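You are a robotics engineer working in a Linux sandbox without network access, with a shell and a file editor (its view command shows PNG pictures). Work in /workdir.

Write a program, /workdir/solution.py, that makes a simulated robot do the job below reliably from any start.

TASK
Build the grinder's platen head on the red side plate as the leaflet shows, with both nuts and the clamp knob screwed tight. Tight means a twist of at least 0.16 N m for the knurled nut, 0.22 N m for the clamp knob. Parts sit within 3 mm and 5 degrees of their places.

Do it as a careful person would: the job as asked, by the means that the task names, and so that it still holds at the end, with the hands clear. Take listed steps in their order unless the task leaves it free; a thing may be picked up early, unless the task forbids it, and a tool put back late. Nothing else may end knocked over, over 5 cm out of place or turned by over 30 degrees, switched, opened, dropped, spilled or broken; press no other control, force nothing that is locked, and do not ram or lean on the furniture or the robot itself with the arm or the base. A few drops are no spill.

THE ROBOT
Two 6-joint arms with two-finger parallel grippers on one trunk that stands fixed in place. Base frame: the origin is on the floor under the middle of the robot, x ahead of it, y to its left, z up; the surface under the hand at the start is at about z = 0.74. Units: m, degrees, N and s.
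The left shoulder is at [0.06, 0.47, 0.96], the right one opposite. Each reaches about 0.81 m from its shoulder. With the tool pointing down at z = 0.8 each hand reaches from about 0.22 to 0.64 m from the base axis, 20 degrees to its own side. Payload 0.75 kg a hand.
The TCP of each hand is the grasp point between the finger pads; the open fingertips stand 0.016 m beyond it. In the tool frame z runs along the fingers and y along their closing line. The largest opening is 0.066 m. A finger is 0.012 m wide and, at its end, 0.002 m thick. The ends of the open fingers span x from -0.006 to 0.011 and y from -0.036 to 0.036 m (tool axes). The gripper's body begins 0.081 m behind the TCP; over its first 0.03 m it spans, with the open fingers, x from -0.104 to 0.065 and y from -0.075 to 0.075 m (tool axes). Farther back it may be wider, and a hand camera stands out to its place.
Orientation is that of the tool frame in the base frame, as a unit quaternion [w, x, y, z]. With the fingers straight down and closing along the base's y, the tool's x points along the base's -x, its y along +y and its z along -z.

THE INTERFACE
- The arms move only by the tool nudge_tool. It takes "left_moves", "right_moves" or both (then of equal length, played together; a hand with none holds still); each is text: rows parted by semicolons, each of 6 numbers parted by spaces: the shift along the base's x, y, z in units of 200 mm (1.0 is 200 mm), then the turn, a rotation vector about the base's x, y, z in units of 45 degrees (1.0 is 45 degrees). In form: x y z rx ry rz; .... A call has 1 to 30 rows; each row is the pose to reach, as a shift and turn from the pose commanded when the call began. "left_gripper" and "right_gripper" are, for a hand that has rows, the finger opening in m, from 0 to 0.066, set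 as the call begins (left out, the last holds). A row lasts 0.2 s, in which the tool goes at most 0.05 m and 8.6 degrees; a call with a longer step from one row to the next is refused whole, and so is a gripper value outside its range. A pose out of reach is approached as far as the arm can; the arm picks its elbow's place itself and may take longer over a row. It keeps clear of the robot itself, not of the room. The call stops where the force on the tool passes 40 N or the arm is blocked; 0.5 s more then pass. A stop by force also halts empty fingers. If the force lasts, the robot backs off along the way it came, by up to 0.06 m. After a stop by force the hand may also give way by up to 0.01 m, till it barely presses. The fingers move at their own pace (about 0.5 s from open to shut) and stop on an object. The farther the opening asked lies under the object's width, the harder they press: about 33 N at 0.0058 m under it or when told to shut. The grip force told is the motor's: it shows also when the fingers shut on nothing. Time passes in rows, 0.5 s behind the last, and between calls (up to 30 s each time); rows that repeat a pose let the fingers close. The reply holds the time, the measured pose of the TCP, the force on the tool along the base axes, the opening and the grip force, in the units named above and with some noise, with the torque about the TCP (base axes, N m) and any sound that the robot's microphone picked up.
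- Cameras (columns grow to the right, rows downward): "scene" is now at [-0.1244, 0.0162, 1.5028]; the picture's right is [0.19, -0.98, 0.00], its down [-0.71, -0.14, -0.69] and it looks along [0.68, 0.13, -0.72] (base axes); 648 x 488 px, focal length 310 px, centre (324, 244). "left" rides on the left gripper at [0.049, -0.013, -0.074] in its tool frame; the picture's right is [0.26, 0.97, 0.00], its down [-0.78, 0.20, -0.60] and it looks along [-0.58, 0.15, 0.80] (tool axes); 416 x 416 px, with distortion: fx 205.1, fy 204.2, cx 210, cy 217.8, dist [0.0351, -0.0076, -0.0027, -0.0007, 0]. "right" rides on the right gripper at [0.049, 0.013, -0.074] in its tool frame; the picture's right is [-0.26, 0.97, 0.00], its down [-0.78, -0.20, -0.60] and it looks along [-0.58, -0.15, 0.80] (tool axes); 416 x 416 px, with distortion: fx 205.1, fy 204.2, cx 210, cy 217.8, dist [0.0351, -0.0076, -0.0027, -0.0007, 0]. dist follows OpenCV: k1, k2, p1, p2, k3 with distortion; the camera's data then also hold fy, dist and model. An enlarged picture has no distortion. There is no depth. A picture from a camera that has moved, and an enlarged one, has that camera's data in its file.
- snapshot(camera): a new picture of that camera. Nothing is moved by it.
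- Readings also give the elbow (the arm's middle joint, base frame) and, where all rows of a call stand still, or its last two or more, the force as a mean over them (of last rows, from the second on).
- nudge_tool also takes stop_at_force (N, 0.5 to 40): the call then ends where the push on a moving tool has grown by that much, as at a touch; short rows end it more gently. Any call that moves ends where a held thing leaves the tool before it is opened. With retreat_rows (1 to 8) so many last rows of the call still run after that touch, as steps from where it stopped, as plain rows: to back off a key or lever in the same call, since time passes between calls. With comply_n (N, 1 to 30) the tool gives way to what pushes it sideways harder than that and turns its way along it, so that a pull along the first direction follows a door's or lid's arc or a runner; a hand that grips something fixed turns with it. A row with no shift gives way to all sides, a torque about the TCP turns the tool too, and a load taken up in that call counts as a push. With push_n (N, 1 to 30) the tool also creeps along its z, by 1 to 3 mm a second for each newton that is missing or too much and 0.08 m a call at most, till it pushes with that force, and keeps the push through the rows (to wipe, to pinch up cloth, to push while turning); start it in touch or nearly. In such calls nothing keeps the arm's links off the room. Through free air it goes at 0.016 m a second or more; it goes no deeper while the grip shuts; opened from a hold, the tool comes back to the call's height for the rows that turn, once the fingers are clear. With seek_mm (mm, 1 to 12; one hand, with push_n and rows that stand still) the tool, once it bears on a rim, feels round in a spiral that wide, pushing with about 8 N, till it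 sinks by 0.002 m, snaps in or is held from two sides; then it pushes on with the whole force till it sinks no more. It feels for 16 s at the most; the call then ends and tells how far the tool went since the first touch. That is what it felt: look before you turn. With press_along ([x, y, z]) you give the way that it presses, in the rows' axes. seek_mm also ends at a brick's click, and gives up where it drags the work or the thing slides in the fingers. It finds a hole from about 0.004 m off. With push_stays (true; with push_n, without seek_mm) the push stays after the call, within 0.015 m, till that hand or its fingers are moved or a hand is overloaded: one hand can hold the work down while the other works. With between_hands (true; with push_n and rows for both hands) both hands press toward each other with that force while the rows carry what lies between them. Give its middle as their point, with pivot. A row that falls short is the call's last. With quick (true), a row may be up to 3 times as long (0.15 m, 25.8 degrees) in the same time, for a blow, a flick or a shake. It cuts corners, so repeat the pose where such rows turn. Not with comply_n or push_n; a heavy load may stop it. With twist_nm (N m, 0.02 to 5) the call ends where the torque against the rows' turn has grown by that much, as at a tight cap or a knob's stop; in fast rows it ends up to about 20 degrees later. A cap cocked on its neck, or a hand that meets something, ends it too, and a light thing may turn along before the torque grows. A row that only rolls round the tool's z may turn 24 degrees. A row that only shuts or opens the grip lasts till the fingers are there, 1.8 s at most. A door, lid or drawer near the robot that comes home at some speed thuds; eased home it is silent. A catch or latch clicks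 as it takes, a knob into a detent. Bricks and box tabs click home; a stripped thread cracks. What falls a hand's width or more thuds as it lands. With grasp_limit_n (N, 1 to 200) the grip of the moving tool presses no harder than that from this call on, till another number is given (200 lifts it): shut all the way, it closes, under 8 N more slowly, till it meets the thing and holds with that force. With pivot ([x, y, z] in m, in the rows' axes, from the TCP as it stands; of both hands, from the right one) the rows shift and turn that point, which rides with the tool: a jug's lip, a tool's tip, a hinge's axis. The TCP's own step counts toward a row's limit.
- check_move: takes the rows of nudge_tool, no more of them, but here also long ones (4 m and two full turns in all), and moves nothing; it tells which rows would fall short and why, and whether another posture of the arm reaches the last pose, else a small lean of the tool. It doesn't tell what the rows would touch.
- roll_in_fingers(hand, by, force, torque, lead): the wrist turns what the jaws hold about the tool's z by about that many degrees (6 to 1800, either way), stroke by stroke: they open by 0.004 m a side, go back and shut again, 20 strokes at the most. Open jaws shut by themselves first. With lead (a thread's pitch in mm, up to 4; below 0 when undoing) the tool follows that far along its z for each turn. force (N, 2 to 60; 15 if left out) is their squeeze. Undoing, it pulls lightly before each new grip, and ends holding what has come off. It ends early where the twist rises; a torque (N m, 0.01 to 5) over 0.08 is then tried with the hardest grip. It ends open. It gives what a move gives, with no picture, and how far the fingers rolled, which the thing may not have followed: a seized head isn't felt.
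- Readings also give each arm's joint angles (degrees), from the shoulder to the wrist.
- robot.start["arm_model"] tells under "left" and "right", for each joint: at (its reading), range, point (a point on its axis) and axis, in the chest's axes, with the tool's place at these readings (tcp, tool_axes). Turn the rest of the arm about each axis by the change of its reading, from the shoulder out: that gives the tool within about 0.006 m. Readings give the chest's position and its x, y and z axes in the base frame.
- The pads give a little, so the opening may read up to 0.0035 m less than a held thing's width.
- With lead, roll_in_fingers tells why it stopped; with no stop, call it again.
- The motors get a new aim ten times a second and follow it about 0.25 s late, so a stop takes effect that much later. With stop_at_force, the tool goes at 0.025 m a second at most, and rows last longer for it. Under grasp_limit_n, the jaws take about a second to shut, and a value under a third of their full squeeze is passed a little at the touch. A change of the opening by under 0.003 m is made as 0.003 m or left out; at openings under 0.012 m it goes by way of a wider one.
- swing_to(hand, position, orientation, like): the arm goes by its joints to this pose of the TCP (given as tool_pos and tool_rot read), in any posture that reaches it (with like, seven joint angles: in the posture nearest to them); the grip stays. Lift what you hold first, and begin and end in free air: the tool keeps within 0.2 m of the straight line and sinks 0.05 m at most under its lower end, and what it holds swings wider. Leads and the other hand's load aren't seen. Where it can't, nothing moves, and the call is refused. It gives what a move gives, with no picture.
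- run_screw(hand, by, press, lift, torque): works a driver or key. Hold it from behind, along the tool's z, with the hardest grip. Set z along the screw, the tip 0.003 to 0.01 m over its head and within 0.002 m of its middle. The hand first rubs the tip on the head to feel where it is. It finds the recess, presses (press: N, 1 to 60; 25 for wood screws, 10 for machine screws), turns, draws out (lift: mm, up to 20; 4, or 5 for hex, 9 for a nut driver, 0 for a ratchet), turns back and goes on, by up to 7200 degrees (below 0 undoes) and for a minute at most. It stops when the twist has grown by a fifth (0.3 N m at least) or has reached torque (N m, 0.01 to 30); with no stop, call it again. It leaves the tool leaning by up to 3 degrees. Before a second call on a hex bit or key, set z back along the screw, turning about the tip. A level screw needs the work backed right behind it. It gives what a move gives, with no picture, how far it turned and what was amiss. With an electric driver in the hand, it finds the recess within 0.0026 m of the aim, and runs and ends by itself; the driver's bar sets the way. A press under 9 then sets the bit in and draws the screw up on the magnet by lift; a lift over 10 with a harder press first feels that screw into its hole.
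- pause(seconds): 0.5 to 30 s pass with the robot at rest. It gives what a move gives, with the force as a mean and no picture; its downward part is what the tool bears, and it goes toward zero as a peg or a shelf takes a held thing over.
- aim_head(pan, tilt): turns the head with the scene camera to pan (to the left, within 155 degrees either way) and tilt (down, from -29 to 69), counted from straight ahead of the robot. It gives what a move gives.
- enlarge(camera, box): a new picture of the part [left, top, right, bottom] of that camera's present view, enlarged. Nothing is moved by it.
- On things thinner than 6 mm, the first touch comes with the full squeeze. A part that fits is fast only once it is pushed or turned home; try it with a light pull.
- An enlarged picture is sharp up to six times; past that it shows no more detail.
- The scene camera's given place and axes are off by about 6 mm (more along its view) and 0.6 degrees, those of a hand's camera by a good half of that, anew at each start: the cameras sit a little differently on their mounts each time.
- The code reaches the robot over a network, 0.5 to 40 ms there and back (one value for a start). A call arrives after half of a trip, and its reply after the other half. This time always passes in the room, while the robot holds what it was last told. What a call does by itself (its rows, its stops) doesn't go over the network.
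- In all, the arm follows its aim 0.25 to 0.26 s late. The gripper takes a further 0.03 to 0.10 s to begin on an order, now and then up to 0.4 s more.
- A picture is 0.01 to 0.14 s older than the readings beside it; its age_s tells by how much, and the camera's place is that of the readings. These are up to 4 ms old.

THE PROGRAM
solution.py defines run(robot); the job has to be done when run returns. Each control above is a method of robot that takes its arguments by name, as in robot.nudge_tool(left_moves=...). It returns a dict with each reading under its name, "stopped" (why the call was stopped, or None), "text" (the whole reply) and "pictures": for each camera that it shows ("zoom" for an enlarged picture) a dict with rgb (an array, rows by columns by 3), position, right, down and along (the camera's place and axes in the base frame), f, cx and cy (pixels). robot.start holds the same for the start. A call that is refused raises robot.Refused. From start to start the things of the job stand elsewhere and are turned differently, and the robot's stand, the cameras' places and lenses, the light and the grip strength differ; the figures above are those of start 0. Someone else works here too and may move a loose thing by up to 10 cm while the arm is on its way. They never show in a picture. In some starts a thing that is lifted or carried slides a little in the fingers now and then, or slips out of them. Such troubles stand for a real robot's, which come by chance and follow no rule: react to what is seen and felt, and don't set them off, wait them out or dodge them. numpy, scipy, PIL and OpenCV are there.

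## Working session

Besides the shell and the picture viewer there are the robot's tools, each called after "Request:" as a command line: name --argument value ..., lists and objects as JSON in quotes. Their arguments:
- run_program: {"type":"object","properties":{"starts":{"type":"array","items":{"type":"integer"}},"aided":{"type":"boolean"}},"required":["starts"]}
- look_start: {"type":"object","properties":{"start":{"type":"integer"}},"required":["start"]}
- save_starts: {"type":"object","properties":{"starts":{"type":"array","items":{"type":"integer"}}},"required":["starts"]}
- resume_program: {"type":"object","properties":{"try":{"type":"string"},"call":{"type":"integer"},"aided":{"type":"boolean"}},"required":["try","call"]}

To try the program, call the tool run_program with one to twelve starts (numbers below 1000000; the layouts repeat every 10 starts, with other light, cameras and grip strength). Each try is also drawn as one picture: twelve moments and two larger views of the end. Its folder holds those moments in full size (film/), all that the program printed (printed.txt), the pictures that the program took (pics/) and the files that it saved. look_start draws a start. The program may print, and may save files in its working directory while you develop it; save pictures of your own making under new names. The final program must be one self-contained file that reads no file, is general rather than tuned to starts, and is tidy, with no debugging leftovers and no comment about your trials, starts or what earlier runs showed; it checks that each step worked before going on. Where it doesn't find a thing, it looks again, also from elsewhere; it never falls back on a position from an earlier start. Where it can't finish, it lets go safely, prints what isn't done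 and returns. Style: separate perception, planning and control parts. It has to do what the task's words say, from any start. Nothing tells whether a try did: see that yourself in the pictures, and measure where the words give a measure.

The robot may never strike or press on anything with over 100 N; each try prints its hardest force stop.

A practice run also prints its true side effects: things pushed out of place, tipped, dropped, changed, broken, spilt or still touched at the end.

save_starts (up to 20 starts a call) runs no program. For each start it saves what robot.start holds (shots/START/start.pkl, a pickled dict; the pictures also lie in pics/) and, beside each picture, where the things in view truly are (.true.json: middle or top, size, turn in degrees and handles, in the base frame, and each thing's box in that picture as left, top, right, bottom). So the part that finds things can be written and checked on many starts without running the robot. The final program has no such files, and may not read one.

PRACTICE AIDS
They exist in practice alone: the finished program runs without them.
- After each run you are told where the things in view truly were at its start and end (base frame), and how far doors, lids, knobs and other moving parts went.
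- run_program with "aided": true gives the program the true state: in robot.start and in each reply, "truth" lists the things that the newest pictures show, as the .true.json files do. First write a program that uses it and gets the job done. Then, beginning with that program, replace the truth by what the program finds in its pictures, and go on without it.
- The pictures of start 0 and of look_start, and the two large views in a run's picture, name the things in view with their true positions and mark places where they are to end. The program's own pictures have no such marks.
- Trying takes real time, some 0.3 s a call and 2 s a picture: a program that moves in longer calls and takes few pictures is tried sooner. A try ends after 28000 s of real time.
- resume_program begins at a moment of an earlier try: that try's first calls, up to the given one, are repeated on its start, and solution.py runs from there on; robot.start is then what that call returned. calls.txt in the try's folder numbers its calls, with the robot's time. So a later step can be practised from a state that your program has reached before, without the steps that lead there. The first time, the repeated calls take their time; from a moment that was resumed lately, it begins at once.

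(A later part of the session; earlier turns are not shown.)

```bash
cd /workdir; for f in pl1.py pl3.py pl4.py pl5.py pl6.py; do echo "== $f"; cat $f | cut -c1-220; done; cat dv.py
```

```text
== pl1.py
# offline: the whole sequence through the planner
from dr1 import *
import time,multiprocessing as mp
def cals(st):
    C={}
    for s,d in st['arms'].items():
        c=Calibration(Kinematics(s),d['cal']['mount']); c.errors=d['cal']['errors']; C[s]=c
    return C
def fresh(L):
    f=sorted(glob.glob('runs/023_start20%d/drop*.pkl'%L))[0]; st=pickle.load(open(f,'rb'))['state']; st['bench'].pop('pegs',None)
    b=unpack_bench(st)
    for t in b.things:
        t.state='loose'
        if t.kind is not PLATEN and t.place[2]>.77: print('odd',L,t.kind.name,t.place)
    return b,cals(st)
def seq(L):
    b,C=fresh(L); b.boards=[]; b.add_boards(); out=[]
    for kind,where,seat in assembly_steps(b.plate):
        for _ in range(3):
            t0=time.time()
            try: thing,carry,goal=choose_carry(C,b,b.having('loose',kind),seat)
            except Trouble as e: out.append('%s FAIL'%kind.name); thing=b.having('loose',kind)[0]; thing.pose=seat.pose; thing.state='fitted'; break
            out.append('%s:%s%s c%d t%d%s %.0fs'%(kind.name[:7],carry.side[0],'' if goal is seat else '>st',carry.cost,180-lean(carry.grasp)/DEG,' k%d'%(carry.stroke/DEG) if carry.stroke else '',time.time()-t0))
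            thing.pose=carry.goal
            if goal is seat: thing.state='fitted'; break
    return '%d: '%L+' | '.join(out)
if __name__=='__main__':
    for s in mp.Pool(2).imap(seq,[int(a) for a in sys.argv[1:]] or range(10)): print(s,flush=True)
== pl3.py
# platen routes from the 024 checkpoints
from pl1 import *
def one(f):
    st=pickle.load(open(f,'rb')); b=unpack_bench(st); C=cals(st); seat=[s for k,w,s in assembly_steps(b.plate) if k is PLATEN][0]; out=[]
    for _ in range(3):
        thing,carry,goal=choose_carry(C,b,b.having('loose',PLATEN),seat); held=inverse(carry.grasp)
        start=raised(carry.source@carry.approach,25*MM); end=raised(carry.goal,goal.entry+HOVER)@carry.grasp
        pts=np.vstack([hand_points(.006),apply(held,PLATEN.skin)]); P=start@held
        if lean(P)>4*DEG:
            pose=within_reach(C[carry.side],frame(P[:3,3]+15*MM*UP)@turn(2,heading(P))@inverse(held)); W=route(C[carry.side],b.obstacles(thing),pts,start,pose,LOW_CRUISE)
            print('lvl',f[14:17],(pose[:3,3]-start[:3,3])*1e3,clearances(apply(pose@held,PLATEN.skin),b.obstacles(thing)).min()*1e3,[int((apply(p@held,PLATEN.skin)[:,2].min()-TABLE)*1e3) for p in [start]+W],[int(lean(p@h
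        W=route(C[carry.side],b.obstacles(thing),pts,start,end,LOW_CRUISE)
        out.append('%s c%d from %s to %s\n      low %s\n      lean %s'%(carry.side,carry.cost,(carry.source[:2,3]*1e3).round(),(carry.goal[:2,3]*1e3).round(),[int((apply(p@held,PLATEN.skin)[:,2].min()-TABLE)*1e3) for p i
        thing.pose=carry.goal
        if goal is seat: break
    return f[14:17]+' '+'\n    '.join(out)
for s in mp.Pool(2).imap(one,sorted(glob.glob('runs/024_*/ck*_platen.pkl'))): print(s,flush=True)
== pl4.py
from pl1 import *
st=pickle.load(open('runs/028_start405/ck0620_trouble.pkl','rb')); b=unpack_bench(st); C=cals(st)
th=[t for t in b.having('loose',WASHER)][0]; print(th.pose[:3,3], b.plate[:3,3])
for side in C:
    P=Planner(side,C[side],b,th)
    for tilt in (22,29,36,42,45,48,51):
        c,src=P.best_source(tilt*DEG); g=ring_grasp(WASHER,tilt*DEG); pose=src@g
        body=apply(pose,P.points); cuts=-clearances(body,P.obstacles,P.margins)
        print(side,tilt,round(c,1),round(heading(src)/DEG),[(i,round(x*1e3,1)) for i,x in enumerate(cuts) if x>0], round(reserve(C[side].joints(pose))/DEG))
== pl5.py
from pl1 import *
st=pickle.load(open('runs/028_start406/ck0919_trouble.pkl','rb')); b=unpack_bench(st); C=cals(st); c=C['right']; own=st['arms']['right']['own']
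th=b.having('loose',PLATEN)[0]; held=own['held']
q=np.array([29.7,63.3,26.1,18.7,81.6,-62.2])*DEG; start=c.tips(q)
goal=frame((.32,.04,TABLE+HOVER))@inverse(held)
pts=np.vstack([hand_points(.006),apply(held,PLATEN.skin)])
np.set_printoptions(suppress=True,precision=1,linewidth=200)
print('aim after stop',own['aim']/DEG, c.tips(own['aim'])[:3,3]*1e3)
for p in [start]+route(c,b.obstacles(th),pts,start,goal,True): print(p[:3,3]*1e3,c.joints(p)/DEG,round(clearances(apply(p,pts),b.obstacles(th)).min()*1e3,1),clearances(apply(p,pts),b.obstacles(th)).argmin(), round(lean(p
== pl6.py
# offline: an upside-down nut through the planner
from pl1 import *
def seq(a):
    run,xy,side=a
    st=pickle.load(open(run,'rb')); b=unpack_bench(st); C=cals(st)
    seat=[s for k,w,s in assembly_steps(b.plate) if k is NUT][side]
    th=b.having('loose',NUT)[0]
    th.pose=frame((*xy,TABLE))@NUT.ends[1]; out=[]
    for _ in range(5):
        t0=time.time()
        try: thing,carry,goal=choose_carry(C,b,[th],seat)
        except Trouble: out.append('FAIL'); break
        out.append('%s c%d grasp %d hand %d>%d to %s lean %d %.0fs'%(carry.side[0],carry.cost,180-lean(carry.grasp)/DEG,180-lean(carry.source@carry.approach)/DEG,180-lean(carry.goal@carry.grasp)/DEG,(carry.goal[:2,3]*1e3
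        th.pose=carry.goal
        if goal is seat: break
    return '%s: '%(xy,)+' | '.join(out)
if __name__=='__main__':
    A=[('runs/029_start413/ck0736_nut.pkl',xy,s) for xy,s in (((.423,.074),0),((.36,-.1),1),((.33,.2),0),((.55,.33),1),((.40,.0),1),((.6,-.2),0))]
    for s in mp.Pool(2).imap(seq,A): print(s,flush=True)
from sol import *
from mont import mont
import json,glob,pickle
from PIL import Image
np.set_printoptions(suppress=True,precision=2,linewidth=220)
def pic(f):
    j=json.load(open(f+'.json')); j['rgb']=np.array(Image.open(f+'.png').convert('RGB')); return j
def overlay(v,items,scale=1,txt=None):
    im=cv2.resize(v.rgb[...,::-1],None,fx=scale,fy=scale,interpolation=cv2.INTER_CUBIC)
    for shape,pose in items:
        e=visible_edges(v,shape,pose)
        if len(e.points)==0: continue
        px=v.pixels(apply(pose,e.points)); o,w=edge_offsets(v,px,e,2)
        for u,g in zip(px,(abs(o)<1.2)&(w>.2)): cv2.circle(im,tuple(int(a) for a in np.round(((u+.5)*scale-.5)*8)),6,(0,255,0) if g else (255,0,255),-1,cv2.LINE_AA,3)
    if txt is not None: cv2.putText(im,str(txt),(2,14),0,0.5,(0,255,255),1)
    return im
KN={'short spacer':SPACER,'sealed bearing':BEARING,'distance sleeve':SLEEVE,'rubber tyred wheel':BLACK_WHEEL,'blue idler wheel':BLUE_WHEEL,'thrust washer':WASHER,'knurled nut':NUT,'clamp knob':KNOB,'flat platen':PLATEN}
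```

```bash
cd /workdir && cat src/40_perception.py
```

```text
# ======================================================================================
# Perception
# ======================================================================================

TABLE_GREY = 170

Samples = namedtuple("Samples", "points normals cues")
Fit = namedtuple("Fit", "pose quality count information")
# The score of a sighting rates its outline and its colour; the quality, its outline alone.
Sighting = namedtuple("Sighting", "kind pose score quality view")


class View:
    """An undistorted picture, its camera's pose and the solids that may hide things in it."""

    def __init__(self, picture, gains=1.0):
        self.rgb = picture["rgb"]  #DBG
        self.image = cv2.GaussianBlur((picture["rgb"] * gains).astype(np.float32), (0, 0), 0.8)
        left, _, right = np.linalg.svd(
            np.column_stack([picture["right"], picture["down"], picture["along"]]))
        self.eye = frame(picture["position"], left @ right)
        self.focal = picture["f"]
        self.centre = np.array([picture["cx"], picture["cy"]]) - 0.5
        self.size = np.array(self.image.shape[1::-1])
        self.screens = []

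    def project(self, points):
        """The pixels of points that are given in the camera's frame."""
        return points[..., :2] / np.maximum(points[..., 2:], MM) * self.focal + self.centre

    def pixels(self, points):
        return self.project(apply(inverse(self.eye), points))

    def shows(self, pixels, margin=3):
        return ((pixels > margin) & (pixels < self.size - 1 - margin)).all(-1)

    def on_level(self, pixels, height):
        """Where the rays through these pixels meet a level plane."""
        flat = (np.asarray(pixels, float) - self.centre) / self.focal
        rays = np.concatenate([flat, np.ones_like(flat[..., :1])], -1) @ self.eye[:3, :3].T
        return self.eye[:3, 3] + rays * (height - self.eye[2, 3]) / np.minimum(rays[..., 2:], -0.05)

    @lru_cache(maxsize=6)
    def colour(self, name, give=0.0):
        return colour_map(self.image, name, give)

    @lru_cache(maxsize=4)
    def blurred(self, blur):
        return cv2.GaussianBlur(self.image, (0, 0), blur)


def sample(image, pixels):
    """The image's values at a 2-D array of pixels."""
    return cv2.remap(image, pixels.astype(np.float32), None, cv2.INTER_LINEAR, borderMode=cv2.BORDER_REPLICATE)


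def batches(rows, size):
    return [rows[k:k + size] for k in range(0, len(rows), size)]


def ramp(value, low, high):
    return np.clip((value - low) / (high - low), 0, 1)


def white_balance(view):
    """The gains of the three colours that make the table a fixed grey."""
    pixels = view.pixels(grid(np.arange(0.25, 0.8, 0.01), span(0.6, 0.01), (TABLE,)))
    colours = sample(view.image, pixels[view.shows(pixels)][None])[0]
    colours = colours[np.argsort(colours[:, 2])]
    return TABLE_GREY / colours[int(0.6 * len(colours)):int(0.85 * len(colours))].mean(0)


def colour_map(image, name, give):
    """How surely each pixel has the named colour, from 0 to 1; give allows for what metal mirrors."""
    red, green, blue = np.moveaxis(image, -1, 0)
    light, top = image.mean(-1) / TABLE_GREY, image.max(-1) + 10
    warmth = (red - blue) / top
    hue = (green - blue) / np.maximum(red - blue, 1)        # from 0 for red to 1 for yellow
    maps = {
        "red": lambda: ramp(warmth, 0.35, 0.6) * ramp(hue, 0.35, 0.26),
        "orange": lambda: ramp(warmth + give, 0.45, 0.6) * ramp(np.abs(hue - 0.4), 0.15, 0.08),
        "brass": lambda: ramp(warmth, 0.45, 0.62) * ramp(hue + give, 0.48, 0.56),
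        "blue": lambda: ramp(warmth, -0.2, -0.5),
        "black": lambda: ramp(light, 0.42, 0.28) * ramp(np.abs(warmth), 0.5, 0.35),
        "steel": lambda: ramp(np.abs(warmth) - give, 0.28, 0.17) * ramp(light + give / 2, 0.3, 0.45),
        "grey": lambda: ramp(np.abs(warmth), 0.25, 0.15) * ramp(light, 0.86, 0.72),
    }
    return maps[name]().astype(np.float32)


def hidden(eye, points, solids, margin):
    """Which points lie behind or inside one of the solids, each grown by the margin."""
    result = np.zeros(len(points), bool)
    for planes in solids:
        outside = planes[:, :3] @ eye + planes[:, 3] - margin
        nearing = -(points - eye) @ planes[:, :3].T
        crossing = outside / np.where(np.abs(nearing) < 1e-12, 1e-12, nearing)
        enter = np.where(nearing > -1e-12, crossing, 0).max(1)
        leave = np.where(nearing > -1e-12, 1, crossing).min(1)
        result |= np.maximum(enter, 0) < np.minimum(leave, 1)
    return result


def outline(view, points, spacing):
    """Evenly spaced points, with their normals, on the outline of points in the camera's frame."""
    points = points[points[:, 2] > 10 * MM]
    if len(points) < 3:
        return np.zeros((0, 3)), np.zeros((0, 2))
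    hull = cv2.convexHull(view.project(points).astype(np.float32), returnPoints=False)[:, 0]
    heads, tails = points[hull], points[np.roll(hull, -1)]
    sides = view.project(tails) - view.project(heads)
    lengths = np.linalg.norm(sides, axis=1)
    ends = np.r_[0, np.cumsum(lengths)]
    along = np.arange(spacing / 2, min(ends[-1], 2e4), spacing)
    k = np.searchsorted(ends, along) - 1
    share = ((along - ends[k]) / lengths[k])[:, None]
    share = share * heads[k, 2:] / (share * heads[k, 2:] + (1 - share) * tails[k, 2:])
    return heads[k] * (1 - share) + tails[k] * share, sides[k, ::-1] * [1, -1] / lengths[k, None]


def visible_edges(view, shape, pose, spacing=4):
    """The outline points of a shape, in its own frame, that the view should show."""
    seen = inverse(view.eye) @ pose
    parts = [outline(view, apply(seen, points), spacing) for points, _ in shape.features]
    cues = np.vstack([np.tile(cue, (len(part[0]), 1))
                      for part, (_, cue) in zip(parts, shape.features)])
    points, normals = (np.vstack(column) for column in zip(*parts))
    keep = view.shows(view.project(points))
    points, normals, cues = apply(inverse(seen), points[keep]), normals[keep], cues[keep]
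    keep = ~hidden(inverse(seen)[:3, 3], points, shape.solids, -0.4 * MM)
    keep &= ~hidden(view.eye[:3, 3], apply(pose, points), view.screens, 1 * MM)
    return Samples(points[keep], normals[keep], cues[keep])


def contrast(change, cues):
    """How well a colour change, taken outward over an edge, agrees with the expected one."""
    return np.where(cues.any(-1), -(change * cues).sum(-1), 0.8 * np.linalg.norm(change, axis=-1))


def edge_support(view, pixels, edges, blur):
    """For each row of pixels, how well the picture has the edges there, from 0 to 1."""
    image, step = view.blurred(blur), edges.normals * blur
    change = sample(image, pixels + step) - sample(image, pixels - step)
    strength = np.maximum(contrast(change, edges.cues), 0)
    return (strength / (strength + 16)).mean(-1)


def edge_offsets(view, pixels, edges, reach):
    """How far out along its normal each edge is found within reach, and how surely."""
    steps = np.arange(-reach - 1, reach + 1.01, 0.5)
    lines = pixels[:, None] + steps[:, None] * edges.normals[:, None]
    across = (edges.normals[:, ::-1] * [1, -1])[:, None]
    profile = sum(sample(view.image, lines + k * across) for k in (-1.2, 0, 1.2)) / 3
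    strength = contrast(profile[:, 2:] - profile[:, :-2], edges.cues[:, None])
    before, middle, after = strength[:, :-2], strength[:, 1:-1], strength[:, 2:]
    peaks = middle * ((middle >= before) & (middle > after))
    steps = steps[2:-2]
    best = np.argmax(peaks * np.exp(-0.5 * (steps / (0.7 * reach)) ** 2), 1)
    at = np.arange(len(best)), best
    bend = np.minimum(before[at] - 2 * middle[at] + after[at], -1e-6)
    offsets = steps[best] + np.clip(0.25 * (before[at] - after[at]) / bend, -0.5, 0.5)
    return offsets, ramp(peaks[at], 2, 10)


def refine(views, shape, pose, spread, reaches, prior=None):
    """Fits a shape's pose to the edges in the views.

    The spread tells how far it may shift and turn, in base axes, from the prior pose.
    """
    prior = pose if prior is None else prior
    stiffness = 1 / np.maximum(spread, 1e-7) ** 2
    stray = shape.rough * views[0].focal / np.linalg.norm(pose[:3, 3] - views[0].eye[:3, 3])
    for reach in np.add(reaches, stray):
        rows = []
        for view in views:
            edges = visible_edges(view, shape, pose)
            if len(edges.points) < 4:
                continue
            points = apply(pose, edges.points)
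            pixels = view.pixels(points)
            pull = np.stack([((view.pixels(points + nudge) - pixels) * edges.normals).sum(1) / 1e-6
                             for nudge in np.eye(3) * 1e-6], 1)
            rows.append((np.c_[pull, np.cross(points - pose[:3, 3], pull)],
                         *edge_offsets(view, pixels, edges, reach)))
        if not rows:
            return Fit(pose, 0.0, 0, np.zeros((6, 6)))
        slopes, offsets, sureness = (np.concatenate(column) for column in zip(*rows))
        drift, step = difference(pose, prior), np.zeros(6)
        for _ in range(6):
            weights = sureness / (1 + ((offsets - slopes @ step) / (0.3 * reach)) ** 2) / 4
            information = slopes.T @ (slopes * weights[:, None])
            step = np.linalg.solve(information + np.diag(stiffness),
                                   slopes.T @ (weights * offsets) - stiffness * drift)
        pose = displaced(pose, step)
    agreeing = (np.abs(offsets - slopes @ step) < 1.2 + stray) & (sureness > 0.2)
    return Fit(pose, agreeing.mean(), agreeing.sum(), information)


def sweep(view, shape, pose, moves, blur):
    """The best edge support after one of these small shifts and turns, and the pose that has it."""
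    edges = visible_edges(view, shape, pose, 6)
    if len(edges.points) < 4:
        return 0.0, pose
    edges = Samples(*(column[::len(column) // 150 + 1] for column in edges))
    arms, support = edges.points @ pose[:3, :3].T, []
    for batch in batches(moves, 400):
        turns = Rotation.from_rotvec(batch[:, 3:]).as_matrix()
        points = arms @ turns.transpose(0, 2, 1) + (pose[:3, 3] + batch[:, :3])[:, None]
        support.append(edge_support(view, view.pixels(points), edges, blur))
    support = np.concatenate(support)
    return support.max(), displaced(pose, moves[support.argmax()])


def shifts(xs=(0,), ys=(0,), zs=(0,), yaws=(0,)):
    return grid(xs, ys, zs, (0,), (0,), yaws)


def freedom(level, vertical, tilt=0.0, yaw=0.0):
    return np.array([level, level, vertical, tilt, tilt, yaw])


def colour_match(view, kind, pose, places):
    """How well a part, turned as in pose, would explain the colours at each of these places."""
    colours = view.colour(kind.colour)
    inner, outer = (view.pixels(places[:, None] + points @ pose[:3, :3].T)
                    for points in (kind.coloured, kind.plain))
    match = sample(colours, inner).mean(1) - sample(colours, outer).mean(1)
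    return match * view.shows(inner).all(1)


def spot_plate(view):
    """The rough place of the red plate: the largest red patch."""
    count, _, stats, middles = cv2.connectedComponentsWithStats(
        (view.colour("red") > 0.6).astype(np.uint8))
    for k in 1 + np.argsort(-stats[1:count, cv2.CC_STAT_AREA])[:3]:
        place = view.on_level(middles[k], PLATE_TOP)
        distance = np.linalg.norm(place - view.eye[:3, 3])
        if 0.006 < stats[k, cv2.CC_STAT_AREA] * (distance / view.focal) ** 2 < 0.04:
            yield place


def fit_plate(view, place):
    """The plate's pose in a close view from the scene camera, given its rough place."""
    fits = []
    for yaw in span(40 * DEG, 20 * DEG):
        pose = frame(place) @ turn(2, yaw) @ frame((-20 * MM, 0, 0))
        moves = shifts(span(18 * MM, 3 * MM), span(12 * MM, 3 * MM), yaws=span(9 * DEG, 3 * DEG))
        _, pose = sweep(view, Shape(PLATE.features[:1]), pose, moves, 3)
        fits.append(refine([view], PLATE, pose, freedom(20 * MM, 8 * MM, 0.6 * DEG, 0.1),
                           (10, 8, 6, 4, 3, 2)))
    return max(fits, key=lambda fit: fit.quality)


def colour_peaks(view, kind, level, count):
    """The poses on a level where the colours suit a part best."""
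    corners = view.on_level(grid((0, view.size[0]), (0, view.size[1])), level)
    low = np.maximum(corners.min(0), (0.2, -0.65, 0))
    high = np.minimum(corners.max(0), (0.85, 0.65, 1))
    step = 4 * MM if kind is PLATEN else 1.5 * MM
    places = grid(np.arange(low[0], high[0], step), np.arange(low[1], high[1], step), (level,))
    places = places[view.shows(view.pixels(places), -40)]
    if not len(places):
        return
    turns = [turn(2, yaw) for yaw in (span(72 * DEG, 8 * DEG) if kind is PLATEN else (0,))]
    matches = np.hstack([[colour_match(view, kind, pose, batch) for pose in turns]
                         for batch in batches(places, 4000)])
    for _ in range(count):
        k, best = np.unravel_index(matches.argmax(), matches.shape)
        if matches[k, best] < 0.15:
            return
        yield frame(places[best]) @ turns[k], matches[k, best]
        matches[:, apart(places, places[best]) < kind.radius + 6 * MM] = 0


def fit_fingertips(view, opening):
    """The fingertips' true pose in a view whose camera is given in the frame of the tips."""
    shape, near = fingertip_shape(opening), span(9 * MM, 1.5 * MM)
    _, start = sweep(view, shape, np.eye(4), shifts(near, near, near), 3)
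    return refine([view], shape, start, freedom(5 * MM, 5 * MM), (8, 5, 3, 2))


def fit_fixture(views, shape, pose, slack):
    """The apparent pose of the plate and what is on it, seen by a camera off by about slack."""
    view, start = views[0], pose
    blur = 1.0
    if slack > 3 * MM:
        near = span(slack, slack / 9)
        blur = max(1.5, 0.07 * slack * view.focal / np.linalg.norm(pose[:3, 3] - view.eye[:3, 3]))
        _, start = sweep(view, shape, pose, shifts(near, near, span(slack / 2, slack / 4),
                                                   span(3 * slack, 1.5 * slack)), blur)
    spread = freedom(slack, slack, 2 * slack, 2 * slack)
    reaches = (3 * blur + 3, 2 * blur + 3, blur + 3, 3, 2, 2)
    return refine(views, shape, start, spread, reaches, pose)


def tint(view, kind, pose):
    """Whether a part in this pose would have its colour, from 0 to 1."""
    pixels = view.pixels(np.array([apply(pose @ end, kind.coloured) for end in kind.ends]))
    strict, lenient = (ramp(sample(view.colour(kind.any_side, give), pixels).mean(1).max(), 0.1, 0.5)
                       for give in (0.0, 0.2))
    return max(strict, 0.8 * lenient)


def fit_part(view, kind, pose, moves, spread):
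    """The sighting of a part that is near the given pose, after about one of these moves."""
    size = np.linalg.norm(pose[:3, 3] - view.eye[:3, 3]) / view.focal
    blur = round(max(np.abs(moves[:, :2]).max() / size / 20, 1.2), 1)
    _, start = sweep(view, kind.shape, pose, moves, blur)
    fit = refine([view], kind.shape, start, spread, (2 * blur + 3, 2 * blur + 2, blur + 2, 2.5, 2))
    quality = fit.quality * ramp(fit.count, 5, 15)
    return Sighting(kind, fit.pose if kind is PLATEN else unspun(fit.pose, pose),
                    quality * tint(view, kind, fit.pose), quality, view)


def nearby(kind, slack):
    """The moves of a part that is up to slack off sideways."""
    near = span(slack, max(slack / 12, 0.5 * MM))
    return shifts(near, near, yaws=span(12 * DEG, 3 * DEG) if kind is PLATEN else (0,))


def fit_close(view, kind, guesses, slack, spread):
    """The sighting of a part in a close view, where it is up to slack beside one of the guesses."""
    sightings = []
    for guess in guesses:
        sightings.append(fit_part(view, kind, guess, nearby(kind, slack), spread))
        if sightings[-1].score > 0.85:
            break
    return max(sightings, key=by_score)


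def fit_on_pin(view, kind, seat, reach):
    """The sighting of a part that may be anywhere on its pin, up to reach above its seat."""
    near = span(2 * MM, 1 * MM)
    return max((fit_part(view, kind, raised(seat, height), shifts(near, near, span(4 * MM, 1 * MM)),
                         freedom(2 * MM, 4 * MM, 3 * DEG, 1 * DEG))
                for height in np.arange(0, reach + 4 * MM, 7 * MM)), key=by_score)


def sight_parts(view, kind, count):
    """Sightings of parts that stand as they are laid out: on their pegs or on the table."""
    level = PEG_SEAT if any(kind in kinds for kinds in BOARDS) else TABLE
    for pose, match in colour_peaks(view, kind, level, count):
        sighting = fit_part(view, kind, pose, nearby(kind, 4 * MM), freedom(4 * MM, 1 * MM, 0, 6 * DEG))
        yield sighting._replace(score=match * sighting.score)


def overlap(a, b):
    """Whether two sightings claim the same pixels."""
    for one, other in ((a, b), (b, a)):
        probes = apply(one.pose, one.kind.coloured)
        solids = other.kind.shape.at(other.pose).solids
        if hidden(one.view.eye[:3, 3], probes, solids, 0).mean() > 0.6:
            return True
    return False


def find_parts(views):
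    """The most convincing sightings, no more of a kind than there are."""
    sightings = [sighting for kind, count in STOCK.items() for view in views
                 for sighting in sight_parts(view, kind, 2 * count + 3)]
    found = []
    for sighting in sorted(sightings, key=by_score, reverse=True):
        room = STOCK[sighting.kind] - sum(other.kind is sighting.kind for other in found)
        if room and sighting.score > 0.4 and not any(overlap(sighting, other) for other in found):
            found.append(sighting)
    return found


def busy_spots(view, kind, around, reach):
    """Level places within reach where a part's colour and unexplained edges come together."""
    step = min(kind.radius, 36 * MM) / 6
    axis = span(reach, step)
    places = around + grid(axis, axis, (0,))
    pixels = view.pixels(places)
    free = view.shows(pixels)
    free[free] = ~hidden(view.eye[:3, 3], places[free], view.screens, 3 * MM)
    blur = round(max(step * view.focal / np.linalg.norm(around - view.eye[:3, 3]) / 4, 0.5), 1)
    slopes = np.gradient(view.blurred(blur), axis=(0, 1))
    edges = ramp(blur * np.sqrt((slopes[0] ** 2 + slopes[1] ** 2).sum(-1)), 2, 12).astype(np.float32)
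    colour, detail = (cv2.GaussianBlur(sample(image, pixels.reshape(len(axis), -1, 2))
                                       * free.reshape(len(axis), -1), (0, 0), 3.5).ravel()
                      for image in (view.colour(kind.any_side), edges))
    interest = colour * detail
    while interest.max() > 0.004:
        best = interest.argmax()
        yield places[best]
        interest[apart(places, places[best]) < 7 * step] = 0


def postures(kind):
    """The turns in which a dropped part may come to rest."""
    if kind is PLATEN:
        return [turn(2, yaw) for yaw in np.arange(0, 360, 10) * DEG]
    return [turn(2, 2 * np.pi * k / count) @ turn(1, tilt * DEG)
            for tilt, count in ((0, 1), (22, 7), (45, 13), (68, 17), (85, 29)) for k in range(count)]


def plausibility(view, kind, pose):
    """From 0 to 1: is a part in this pose in view, and clear of the table and of other things?"""
    skin = apply(pose, kind.skin[::3])
    shown = view.shows(view.pixels(skin)) & ~hidden(view.eye[:3, 3], skin, view.screens, -1 * MM)
    depth = max(-(skin @ planes[:, :3].T + planes[:, 3]).max(1).min() for planes in view.screens + FURNITURE)
    return ramp(shown.mean(), 0.2, 0.7) * ramp(depth, 12 * MM, 5 * MM)


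def refit_stray(view, kind, pose, slack):
    """Sightings of a part near this pose. One that may as well stand upright is taken to do so."""
    guesses = [(pose, 8 * DEG, 0.88)] * (kind is not PLATEN)
    if lean(pose) < 25 * DEG:
        guesses.append((frame(apply(pose, kind.middle)) @ turn(2, heading(pose)) @ frame(-kind.middle), 0, 1))
    sightings = []
    for guess, tilt, prior in guesses:
        seen = fit_part(view, kind, guess, nearby(kind, slack), freedom(5 * MM, 5 * MM, tilt, 8 * DEG))
        sightings.append(seen._replace(score=prior * seen.score * plausibility(view, kind, seen.pose)))
    return max(sightings, key=by_score)


def fit_stray(view, kind, place, levels):
    """Sightings, in different postures, of a part that shows at about this place."""
    step, pixel, centring = min(kind.radius, 40 * MM) / 8, view.pixels(place), frame(-kind.middle)
    shape, lean_by = kind.shape.at(centring), (0,) if kind is PLATEN else span(8 * DEG, 8 * DEG)
    blur = round(max(0.7 * step * view.focal / np.linalg.norm(place - view.eye[:3, 3]), 1.2), 1)

    def best_of(poses, moves, count, unlike):
        swept = [sweep(view, shape, pose, moves, blur) for pose in poses]
        rated = [(support * tint(view, kind, pose @ centring) * plausibility(view, kind, pose @ centring), pose)
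                 for support, pose in swept]
        chosen, axis = [], 0 if kind is PLATEN else 2
        for _, pose in sorted(rated, key=first, reverse=True):
            if all(pose[:3, axis] @ other[:3, axis] < np.cos(unlike) for other in chosen):
                chosen.append(pose)
        return chosen[:count]

    poses = [frame(view.on_level(pixel, level - apply(posture @ centring, kind.skin)[:, 2].min())) @ posture
             for level in levels for posture in postures(kind)]
    poses = best_of(poses, shifts(span(8 * step, step), span(8 * step, step)), 14, 2 * DEG)
    near = span(step, step)
    poses = best_of(poses, grid(near, near, span(8 * MM, 4 * MM), lean_by, lean_by, span(8 * DEG, 4 * DEG)),
                    6, 12 * DEG)
    return [refit_stray(view, kind, pose @ centring, 3 * step) for pose in poses]


def sight_strays(view, kind, bench, around, reach, count):
    """Sightings of a part in any posture, on the table, a board, the plate or an axle; the best first."""
    sightings = []
    for levels, there, wider, least in (
            ((TABLE, TABLE + 13 * MM), lambda place: place[0] < LEAFLET, 0, 0),
            ((PLATE_TOP,), bench.over_plate, 20 * MM, 0),
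            ((PLATE_TOP + 66 * MM, PLATE_TOP + 75 * MM), bench.over_axle, 20 * MM, 0.8)):
        spots = busy_spots(view, kind, np.r_[around[:2], np.mean(levels) + 10 * MM], reach + wider)
        for place in islice(filter(there, islice(spots, 30)), count):
            sightings += [seen for seen in fit_stray(view, kind, place, levels)
                          if seen.score > least and not bench.knows(kind, seen.pose)]
    return sorted(sightings, key=by_score, reverse=True)


def agreed(sightings, views):
    """The posture of a part that suits two views best, as it is fitted in the last of them."""
    pairs = [[refit_stray(view, sighting.kind, sighting.pose, 8 * MM) for view in views] for sighting in sightings]
    return max((second._replace(score=(one.score + second.score) / 2
                                * ramp(abs(one.pose[:3, 2] @ second.pose[:3, 2]), np.cos(35 * DEG), np.cos(12 * DEG)))
                for one, second in pairs), key=by_score)


def distinct(sightings, last, refuted):
    """The fair sightings at new and separate places; the best, and those near the last known place, first."""
    def middle(sighting):
        return apply(sighting.pose, sighting.kind.middle)

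    chosen = []
    for sighting in sorted(sightings, key=lambda each: 0.6 * apart(middle(each), last) - each.score):
        rivals = chosen + (refuted if sighting.score < 0.8 else [])
        if sighting.score > 0.45 and all(apart(middle(sighting), middle(other)) > 25 * MM for other in rivals):
            chosen.append(sighting)
    return chosen


def bare_table(view, places):
    """For each place, the radius within which the table is bare."""
    radii = np.arange(0, 101, 5)
    discs = places[:, None] + lathe([(radius, 0) for radius in radii], sides=32)
    shades = np.log(sample(view.image, view.pixels(discs)) + 6)
    shades -= np.median(shades.reshape(-1, 3), axis=0)
    bare = (np.abs(shades.mean(-1)) < 0.3) & (np.ptp(shades, axis=-1) < 0.16)
    rings = bare.reshape(len(places), len(radii), 32).sum(-1) >= 31
    return np.cumprod(rings, axis=1).sum(1) * 5 * MM - 5 * MM
```

```bash
cd /workdir && cat src/20_shapes.py; cat dr1.py | head -30; ls shots | head -40; ls shots/0 2>/dev/null
```

```text
# ======================================================================================
# Shapes of the things
# ======================================================================================

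TABLE = 0.74
BOARD_TOP = TABLE + 9 * MM
PEG_SEAT = TABLE + 17 * MM
PEG_TOP = TABLE + 27 * MM
PLATE_TOP = TABLE + 56 * MM
AXLE_TOP = 85.2 * MM
STUD_TOP = 20.5 * MM
AXLES = {"left": MM * np.array([0, 90, 0]), "right": MM * np.array([0, -90, 0])}
STUD = MM * np.array([14, 0, 0])
PLATEN_FOOT = 8 * MM
PLATEN_FACE = -36.35 * MM
LEAFLET = 0.72      # the work stays nearer than the leaflet's stand at the back

# How the colour changes from outside an outline to its inside.
REDDER = np.array([1.0, -1.0, 0.0])
BLUER = np.array([-1.0, 0.0, 1.0])
DARKER = np.full(3, -0.5)
EITHER = np.zeros(3)


def solid(points):
    """The face planes of the convex body round these points."""
    return np.unique(ConvexHull(points).equations.round(6), axis=0)


def post(radius, foot, top, centre=(0, 0)):
    return solid(lathe([(radius, foot), (radius, top)], centre, 24))


class Shape:
    """Convex features (points, colour change) that show as outlines, and convex solids.

    Knurls and lobes make the true outline stray from the features by up to rough.
    """

    def __init__(self, features=(), solids=(), rough=0.0):
        self.features, self.solids, self.rough = list(features), list(solids), rough

    def __add__(self, other):
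        return Shape(self.features + other.features, self.solids + other.solids)

    def at(self, pose):
        back = inverse(pose)
        return Shape([(apply(pose, points), cue) for points, cue in self.features],
                     [planes @ back for planes in self.solids], self.rough)


def plate_shape():
    corners = np.array([[-26.64, -117.8], [25.81, -117.8], [85.03, -39.77],
                        [85.03, 39.77], [25.81, 117.8], [-26.64, 117.8]])
    sides = corners - np.roll(corners, 1, 0)
    normals = sides[:, ::-1] * [1, -1] / np.linalg.norm(sides, axis=1, keepdims=True)
    rim, edge = [], []
    for corner, a, b in zip(corners, normals, np.roll(normals, -1, 0)):
        centre = corner - 15.7 * (a + b) / (1 + a @ b)
        angles = np.arctan2(a[1], a[0]) + np.arccos(a @ b) * np.linspace(0, 1, 8)
        arc = np.c_[np.cos(angles), np.sin(angles)]
        rim += [np.c_[centre + radius * arc, [z] * 8]
                for radius, z in ((14.86, 0), (15.7, -0.84), (15.7, -9.71), (14.86, -10.55))]
        edge += [np.c_[centre + 15.2 * arc[[0, 2, 5, 7]], [z] * 4] for z in (0, -10.55)]
    shape = Shape([(MM * np.vstack(rim), REDDER)], [solid(MM * np.vstack(edge))])
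    for side in (1, -1):
        axle, pin = (0, 90 * side), (14, 25 * side)
        shape += Shape([(lathe([(5.9, 0), (5.9, 71.5)], axle), EITHER),
                        (lathe([(5, 72.5), (5, 83.1), (2.9, 85.2)], axle), EITHER),
                        (lathe([(3.7, 0), (3.7, 9.85), (2.5, 11.05)], pin), -REDDER)],
                       [post(5.9, 0.6, 71.3, axle), post(5, 69, 84, axle)])
    shape += Shape([(lathe([(4.05, 0), (4.05, 18.4), (1.9, 20.5)], (14, 0)), -REDDER)]
                   + [(lathe([(4.3, 0), (3, 1)], (x, 0)), -REDDER) for x in (52.3, 72.35)],
                   [post(4, 0.6, 19, (14, 0)), solid(block((95, 185), (-30, 30), (-56, 8)))])
    return shape


def platen_shape():
    face = np.vstack([block((-38.6, -34.1), (-58, 58), (0, 63.3)),
                      block((-39.3, -33.4), (-57.3, 57.3), (0, 63.3)),
                      block((-38.6, -34.1), (-57.3, 57.3), (0, 64))])
    foot = block((-33.4, 17.7), (-37, 37), (0, 8))
    holes = [(lathe([(4.2, 8)], (0, y)), DARKER) for y in (-25, 0, 25)]
    return Shape([(face, EITHER), (foot, EITHER)] + holes, [solid(face), solid(foot)], 0.1 * MM)


def hand_shape(opening):
    """The fingers, in the frame of their tips."""
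    solids = []
    for side in (1, -1):
        inner = opening / 2 / MM
        finger = np.vstack([block((-5, 5), (inner, inner + 1.6), (0,)),
                            block((-27.3, 18), (inner + 6.2, inner + 30), (-65,))])
        root = block((-30, 30), (inner + 4, inner + 30), (-100, -55))
        solids += [solid(finger * [1, side, 1]), solid(root * [1, side, 1])]
    return Shape([], solids)


def fingertip_shape(opening):
    """The outlines of the fingers' ends; a collar hides where the model is cut off."""
    shape = Shape()
    for side in (1, -1):
        inner = opening / 2 / MM
        finger = np.vstack([block((-4.95,), (inner, inner + 1.6), (-0.26,)),
                            block((4.95,), (inner, inner + 1.6), (0,)),
                            block((-15.2, 10.95), (inner + 2.86, inner + 14.87), (-30,))])
        collar = block((-17, 13), (inner + 1, inner + 17), (-32, -26))
        shape += Shape([(finger * [1, side, 1], DARKER)], [solid(collar * [1, side, 1])])
    return shape


def hand_points(opening):
    """Points on the underside of the whole gripper, in the frame of the fingertips."""
    inner = opening / 2 / MM
    finger = np.vstack([block(np.linspace(-5 - 0.343 * up, 5 + 0.2 * up, 3 + up // 20),
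                              inner + np.linspace(0.095 * up, 1.6 + 0.44 * up, 2 + up // 30), (-up,))
                        for up in range(0, 71, 7)])
    return np.vstack([finger, finger * [1, -1, 1],
                      block(span(30, 10), span(75, 10), (-97,)),
                      block(np.arange(36, 67, 10), span(30, 10), (-84,)),
                      block(np.arange(-112, -30, 10), span(30, 10), (-106,))])


@dataclass(eq=False)
class Kind:
    """A kind of part. Its frame has its origin in the middle of its underside."""
    name: str
    radius: float
    height: float
    shape: Shape
    skin: np.ndarray            # points all over its surface
    colour: str
    coloured: np.ndarray        # points that show the colour when seen from above
    plain: np.ndarray           # points that do not
    middle: np.ndarray          # the middle of its coloured bulk
    ends: tuple = (np.eye(4),)  # the frames in which it is the same
    mass: float = 0.0           # in kg, where it is enough to weigh an arm down

    @property
    def any_side(self):
        """Its colour from wherever it is seen: steel is a darker grey only from the front."""
        return "steel" if self.colour == "grey" else self.colour


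def ring(name, radius, height, body, circles, colour, coloured, plain, rough=0.1):
    """A round part that is the same either way up, with the circles (radius, depth, cue) at both ends."""
    faces = [(lathe([(size, z)]), cue) for size, depth, cue in circles for z in (depth, height - depth)]
    sunk = max((depth for _, depth, _ in circles), default=0)
    skin = lathe([(radius, z) for z in np.linspace(0, height, 2 + height // 15)], sides=16)
    return Kind(name, radius * MM, height * MM,
                Shape([body] + faces, [post(radius, sunk, height - sunk)], rough * MM),
                skin, colour, lathe(coloured, sides=8), lathe(plain, sides=8), UP * height * MM / 2,
                (np.eye(4), frame(UP * height * MM) @ turn(0, np.pi)))


def wheel(name, cue, colour):
    return ring(name, 25.4, 48, (drum(25.18, 1.15, 48), cue), [(20.48, 0, -cue)],
                colour, [(22.8, 48)], [(18.3, 48)])


PLATE = plate_shape()
SPACER = ring("spacer", 10, 12, (drum(9.93, 0.39, 12), DARKER), [],
              "black", [(8, 12)], [(19, 6)])
BEARING = ring("bearing", 16, 10, (drum(15.86, 0.56, 10), EITHER), [(13.45, 0, REDDER), (9.38, 0, -REDDER)],
               "red", [(11.3, 10)], [(7, 10), (15.3, 10)])
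SLEEVE = ring("sleeve", 9, 36, (drum(9, 0.5, 36), EITHER), [(7.25, 0, EITHER), (6.2, 1, DARKER)],
              "brass", [(5, 8), (5, 18), (7.6, 36)], [(16, 36)])
BLACK_WHEEL = wheel("black wheel", DARKER, "black")
BLUE_WHEEL = wheel("blue wheel", BLUER, "blue")
WASHER = ring("washer", 12, 5, (drum(11.95, 0.44, 5), EITHER), [],
              "orange", [(9.3, 5)], [(18, 3)])
NUT = ring("nut", 15, 14, (drum(14.4, 1, 14), EITHER), [(13.84, 0, EITHER), (6.19, 0, EITHER)],
           "steel", [(10, 14)], [(24, 7)], 0.15)
KNOB = Kind("clamp knob", 17 * MM, 77 * MM,
            Shape([(lathe([(16.35, 61), (16.35, 74), (13.85, 77)]), DARKER),
                   (lathe([(8, 0), (8, 62)]), EITHER)],
                  [post(16.4, 60.5, 75), post(8, 0, 62)], 0.4 * MM),
            lathe([(8, 0), (8, 20), (8, 40), (17, 61), (17, 77)], sides=16),
            "black", lathe([(5, 77), (12, 75)], sides=8), lathe([(27, 70)], sides=8), UP * 69 * MM)
PLATEN = Kind("platen", 70 * MM, 64 * MM, platen_shape(),
              np.vstack([block((-39.3, -33.4), span(58, 5.8), (0, 32, 64)),
                         block(np.linspace(-33.4, 17.7, 7), span(37, 7.4), (0,))]),
              "grey", block((-37,), (-52, -26, 0, 26, 52), (10, 32, 56)),
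              np.vstack([block((-37,), (-68, 68), (10, 32, 56)),
                         block((-44,), (-40, 0, 40), (-8,))]),
              np.array([PLATEN_FACE, 0, 32 * MM]), mass=0.55)
STOCK = {SPACER: 2, BEARING: 4, SLEEVE: 2, BLACK_WHEEL: 1, BLUE_WHEEL: 1,
         WASHER: 2, NUT: 2, PLATEN: 1, KNOB: 1}
BOARDS = ((SPACER, BEARING, WASHER, KNOB), (SLEEVE, NUT))       # the parts that stand on pegs
FURNITURE = [solid(block((0, 1000), (-1000, 1000), (700, TABLE / MM))),     # the table
             solid(block((-300, 205), (-1000, 1000), (700, 850)))]          # the robot's deck


@dataclass(eq=False)
class Thing:
    kind: Kind
    pose: np.ndarray
    state: str = "loose"        # or "fitted", or "lost": then the pose is only a guess
    top_known: bool = True      # a part that has tumbled may be either way up

    @property
    def ends(self):
        return self.kind.ends[:1] if self.top_known else self.kind.ends

    @property
    def place(self):
        return self.pose[:3, 3]

    @property
    def middle(self):
        return apply(self.pose, self.kind.middle)

    @property
    def skin(self):
        return apply(self.pose, self.kind.skin)

    @property
    def solids(self):
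        return self.kind.shape.at(self.pose).solids

    @property
    def leaning(self):
        return lean(self.pose) > 4 * DEG


@dataclass
class Bench:
    """What is known of the plate, the peg boards and the parts."""
    plate: np.ndarray
    things: list = field(default_factory=list)
    boards: list = field(default_factory=list)      # the solids of the boards and their pegs
    free_spots: np.ndarray = None       # rows of x, y and the radius of bare table round them
    misses: list = field(default_factory=list)      # the hand's poses at grasps that failed

    def having(self, state, kind=None):
        return [thing for thing in self.things if thing.state == state and kind in (None, thing.kind)]

    def add_boards(self):
        """Notes the boards and their pegs, from the parts that stand on them."""
        for kinds in BOARDS:
            pegs = np.float32([thing.place[:2] / MM for thing in self.having("loose") if thing.kind in kinds])
            if len(pegs):
                middle, size, angle = cv2.minAreaRect(pegs)
                corners = cv2.boxPoints((middle, tuple(side + 62 for side in size), angle))
                self.boards.append(solid(np.array([(*corner * MM, z) for corner in corners
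                                                   for z in (TABLE, BOARD_TOP)])))
                self.boards += [post(6, BOARD_TOP / MM, PEG_TOP / MM, peg) for peg in pegs]

    def fixture(self):
        """The plate with the parts that are on it, in the plate's frame."""
        return sum((thing.kind.shape.at(inverse(self.plate) @ thing.pose)
                    for thing in self.having("fitted")), PLATE)

    def over_plate(self, place):
        return (PLATE.solids[0] @ inverse(self.plate) @ np.r_[place[:2], PLATE_TOP - 5 * MM, 1]).max() < 5 * MM

    def over_axle(self, place):
        return min(apart(place, apply(self.plate, axle)) for axle in AXLES.values()) < 25 * MM

    def knows(self, kind, pose):
        """Whether a part that is seen in this pose is one that is not lost."""
        return any(np.linalg.norm(apply(pose, kind.middle) - thing.middle) < 1.3 * kind.radius
                   for thing in self.things if thing.kind is kind and thing.state != "lost")

    def screens(self, without=None):
        """The solids that may hide a part from a camera."""
        return PLATE.at(self.plate).solids + [planes for thing in self.things for planes in thing.solids
                                              if thing is not without and thing.state != "lost"]

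    def obstacles(self, without=None):
        return (PLATE.at(self.plate).solids + self.boards + FURNITURE
                + [planes for thing in self.things for planes in thing.solids if thing is not without])
from dv import *
import sys
def rec(k): return pickle.load(open('runs/023_start20%s/drop%s.pkl'%tuple(k.split('/')),'rb'))
def sheet(ims,cols,f):
    while len(ims)%cols: ims.append(np.zeros_like(ims[0]))
    cv2.imwrite(f,np.vstack([np.hstack(ims[i:i+cols]) for i in range(0,len(ims),cols)]),[1,85])
if __name__=='__main__':
    ims=[]
    for k in sys.argv[2:]:
        r=rec(k); v=[v for v in r['views'] if v['tag']==sys.argv[1]]
        im=cv2.resize(v[0]['rgb'][...,::-1],(270,270),interpolation=cv2.INTER_AREA) if v else np.zeros((270,270,3),np.uint8)
        cv2.putText(im,k,(2,14),0,0.5,(0,255,255),1); ims.append(im)
    sheet(ims,6,'/tmp/a.jpg')
0
1
10
101
102
103
104
105
106
107
108
109
11
110
111
112
113
114
115
116
117
118
119
120
13
2
20
3
4
5
6
7
8
9
pics
start.pkl
```

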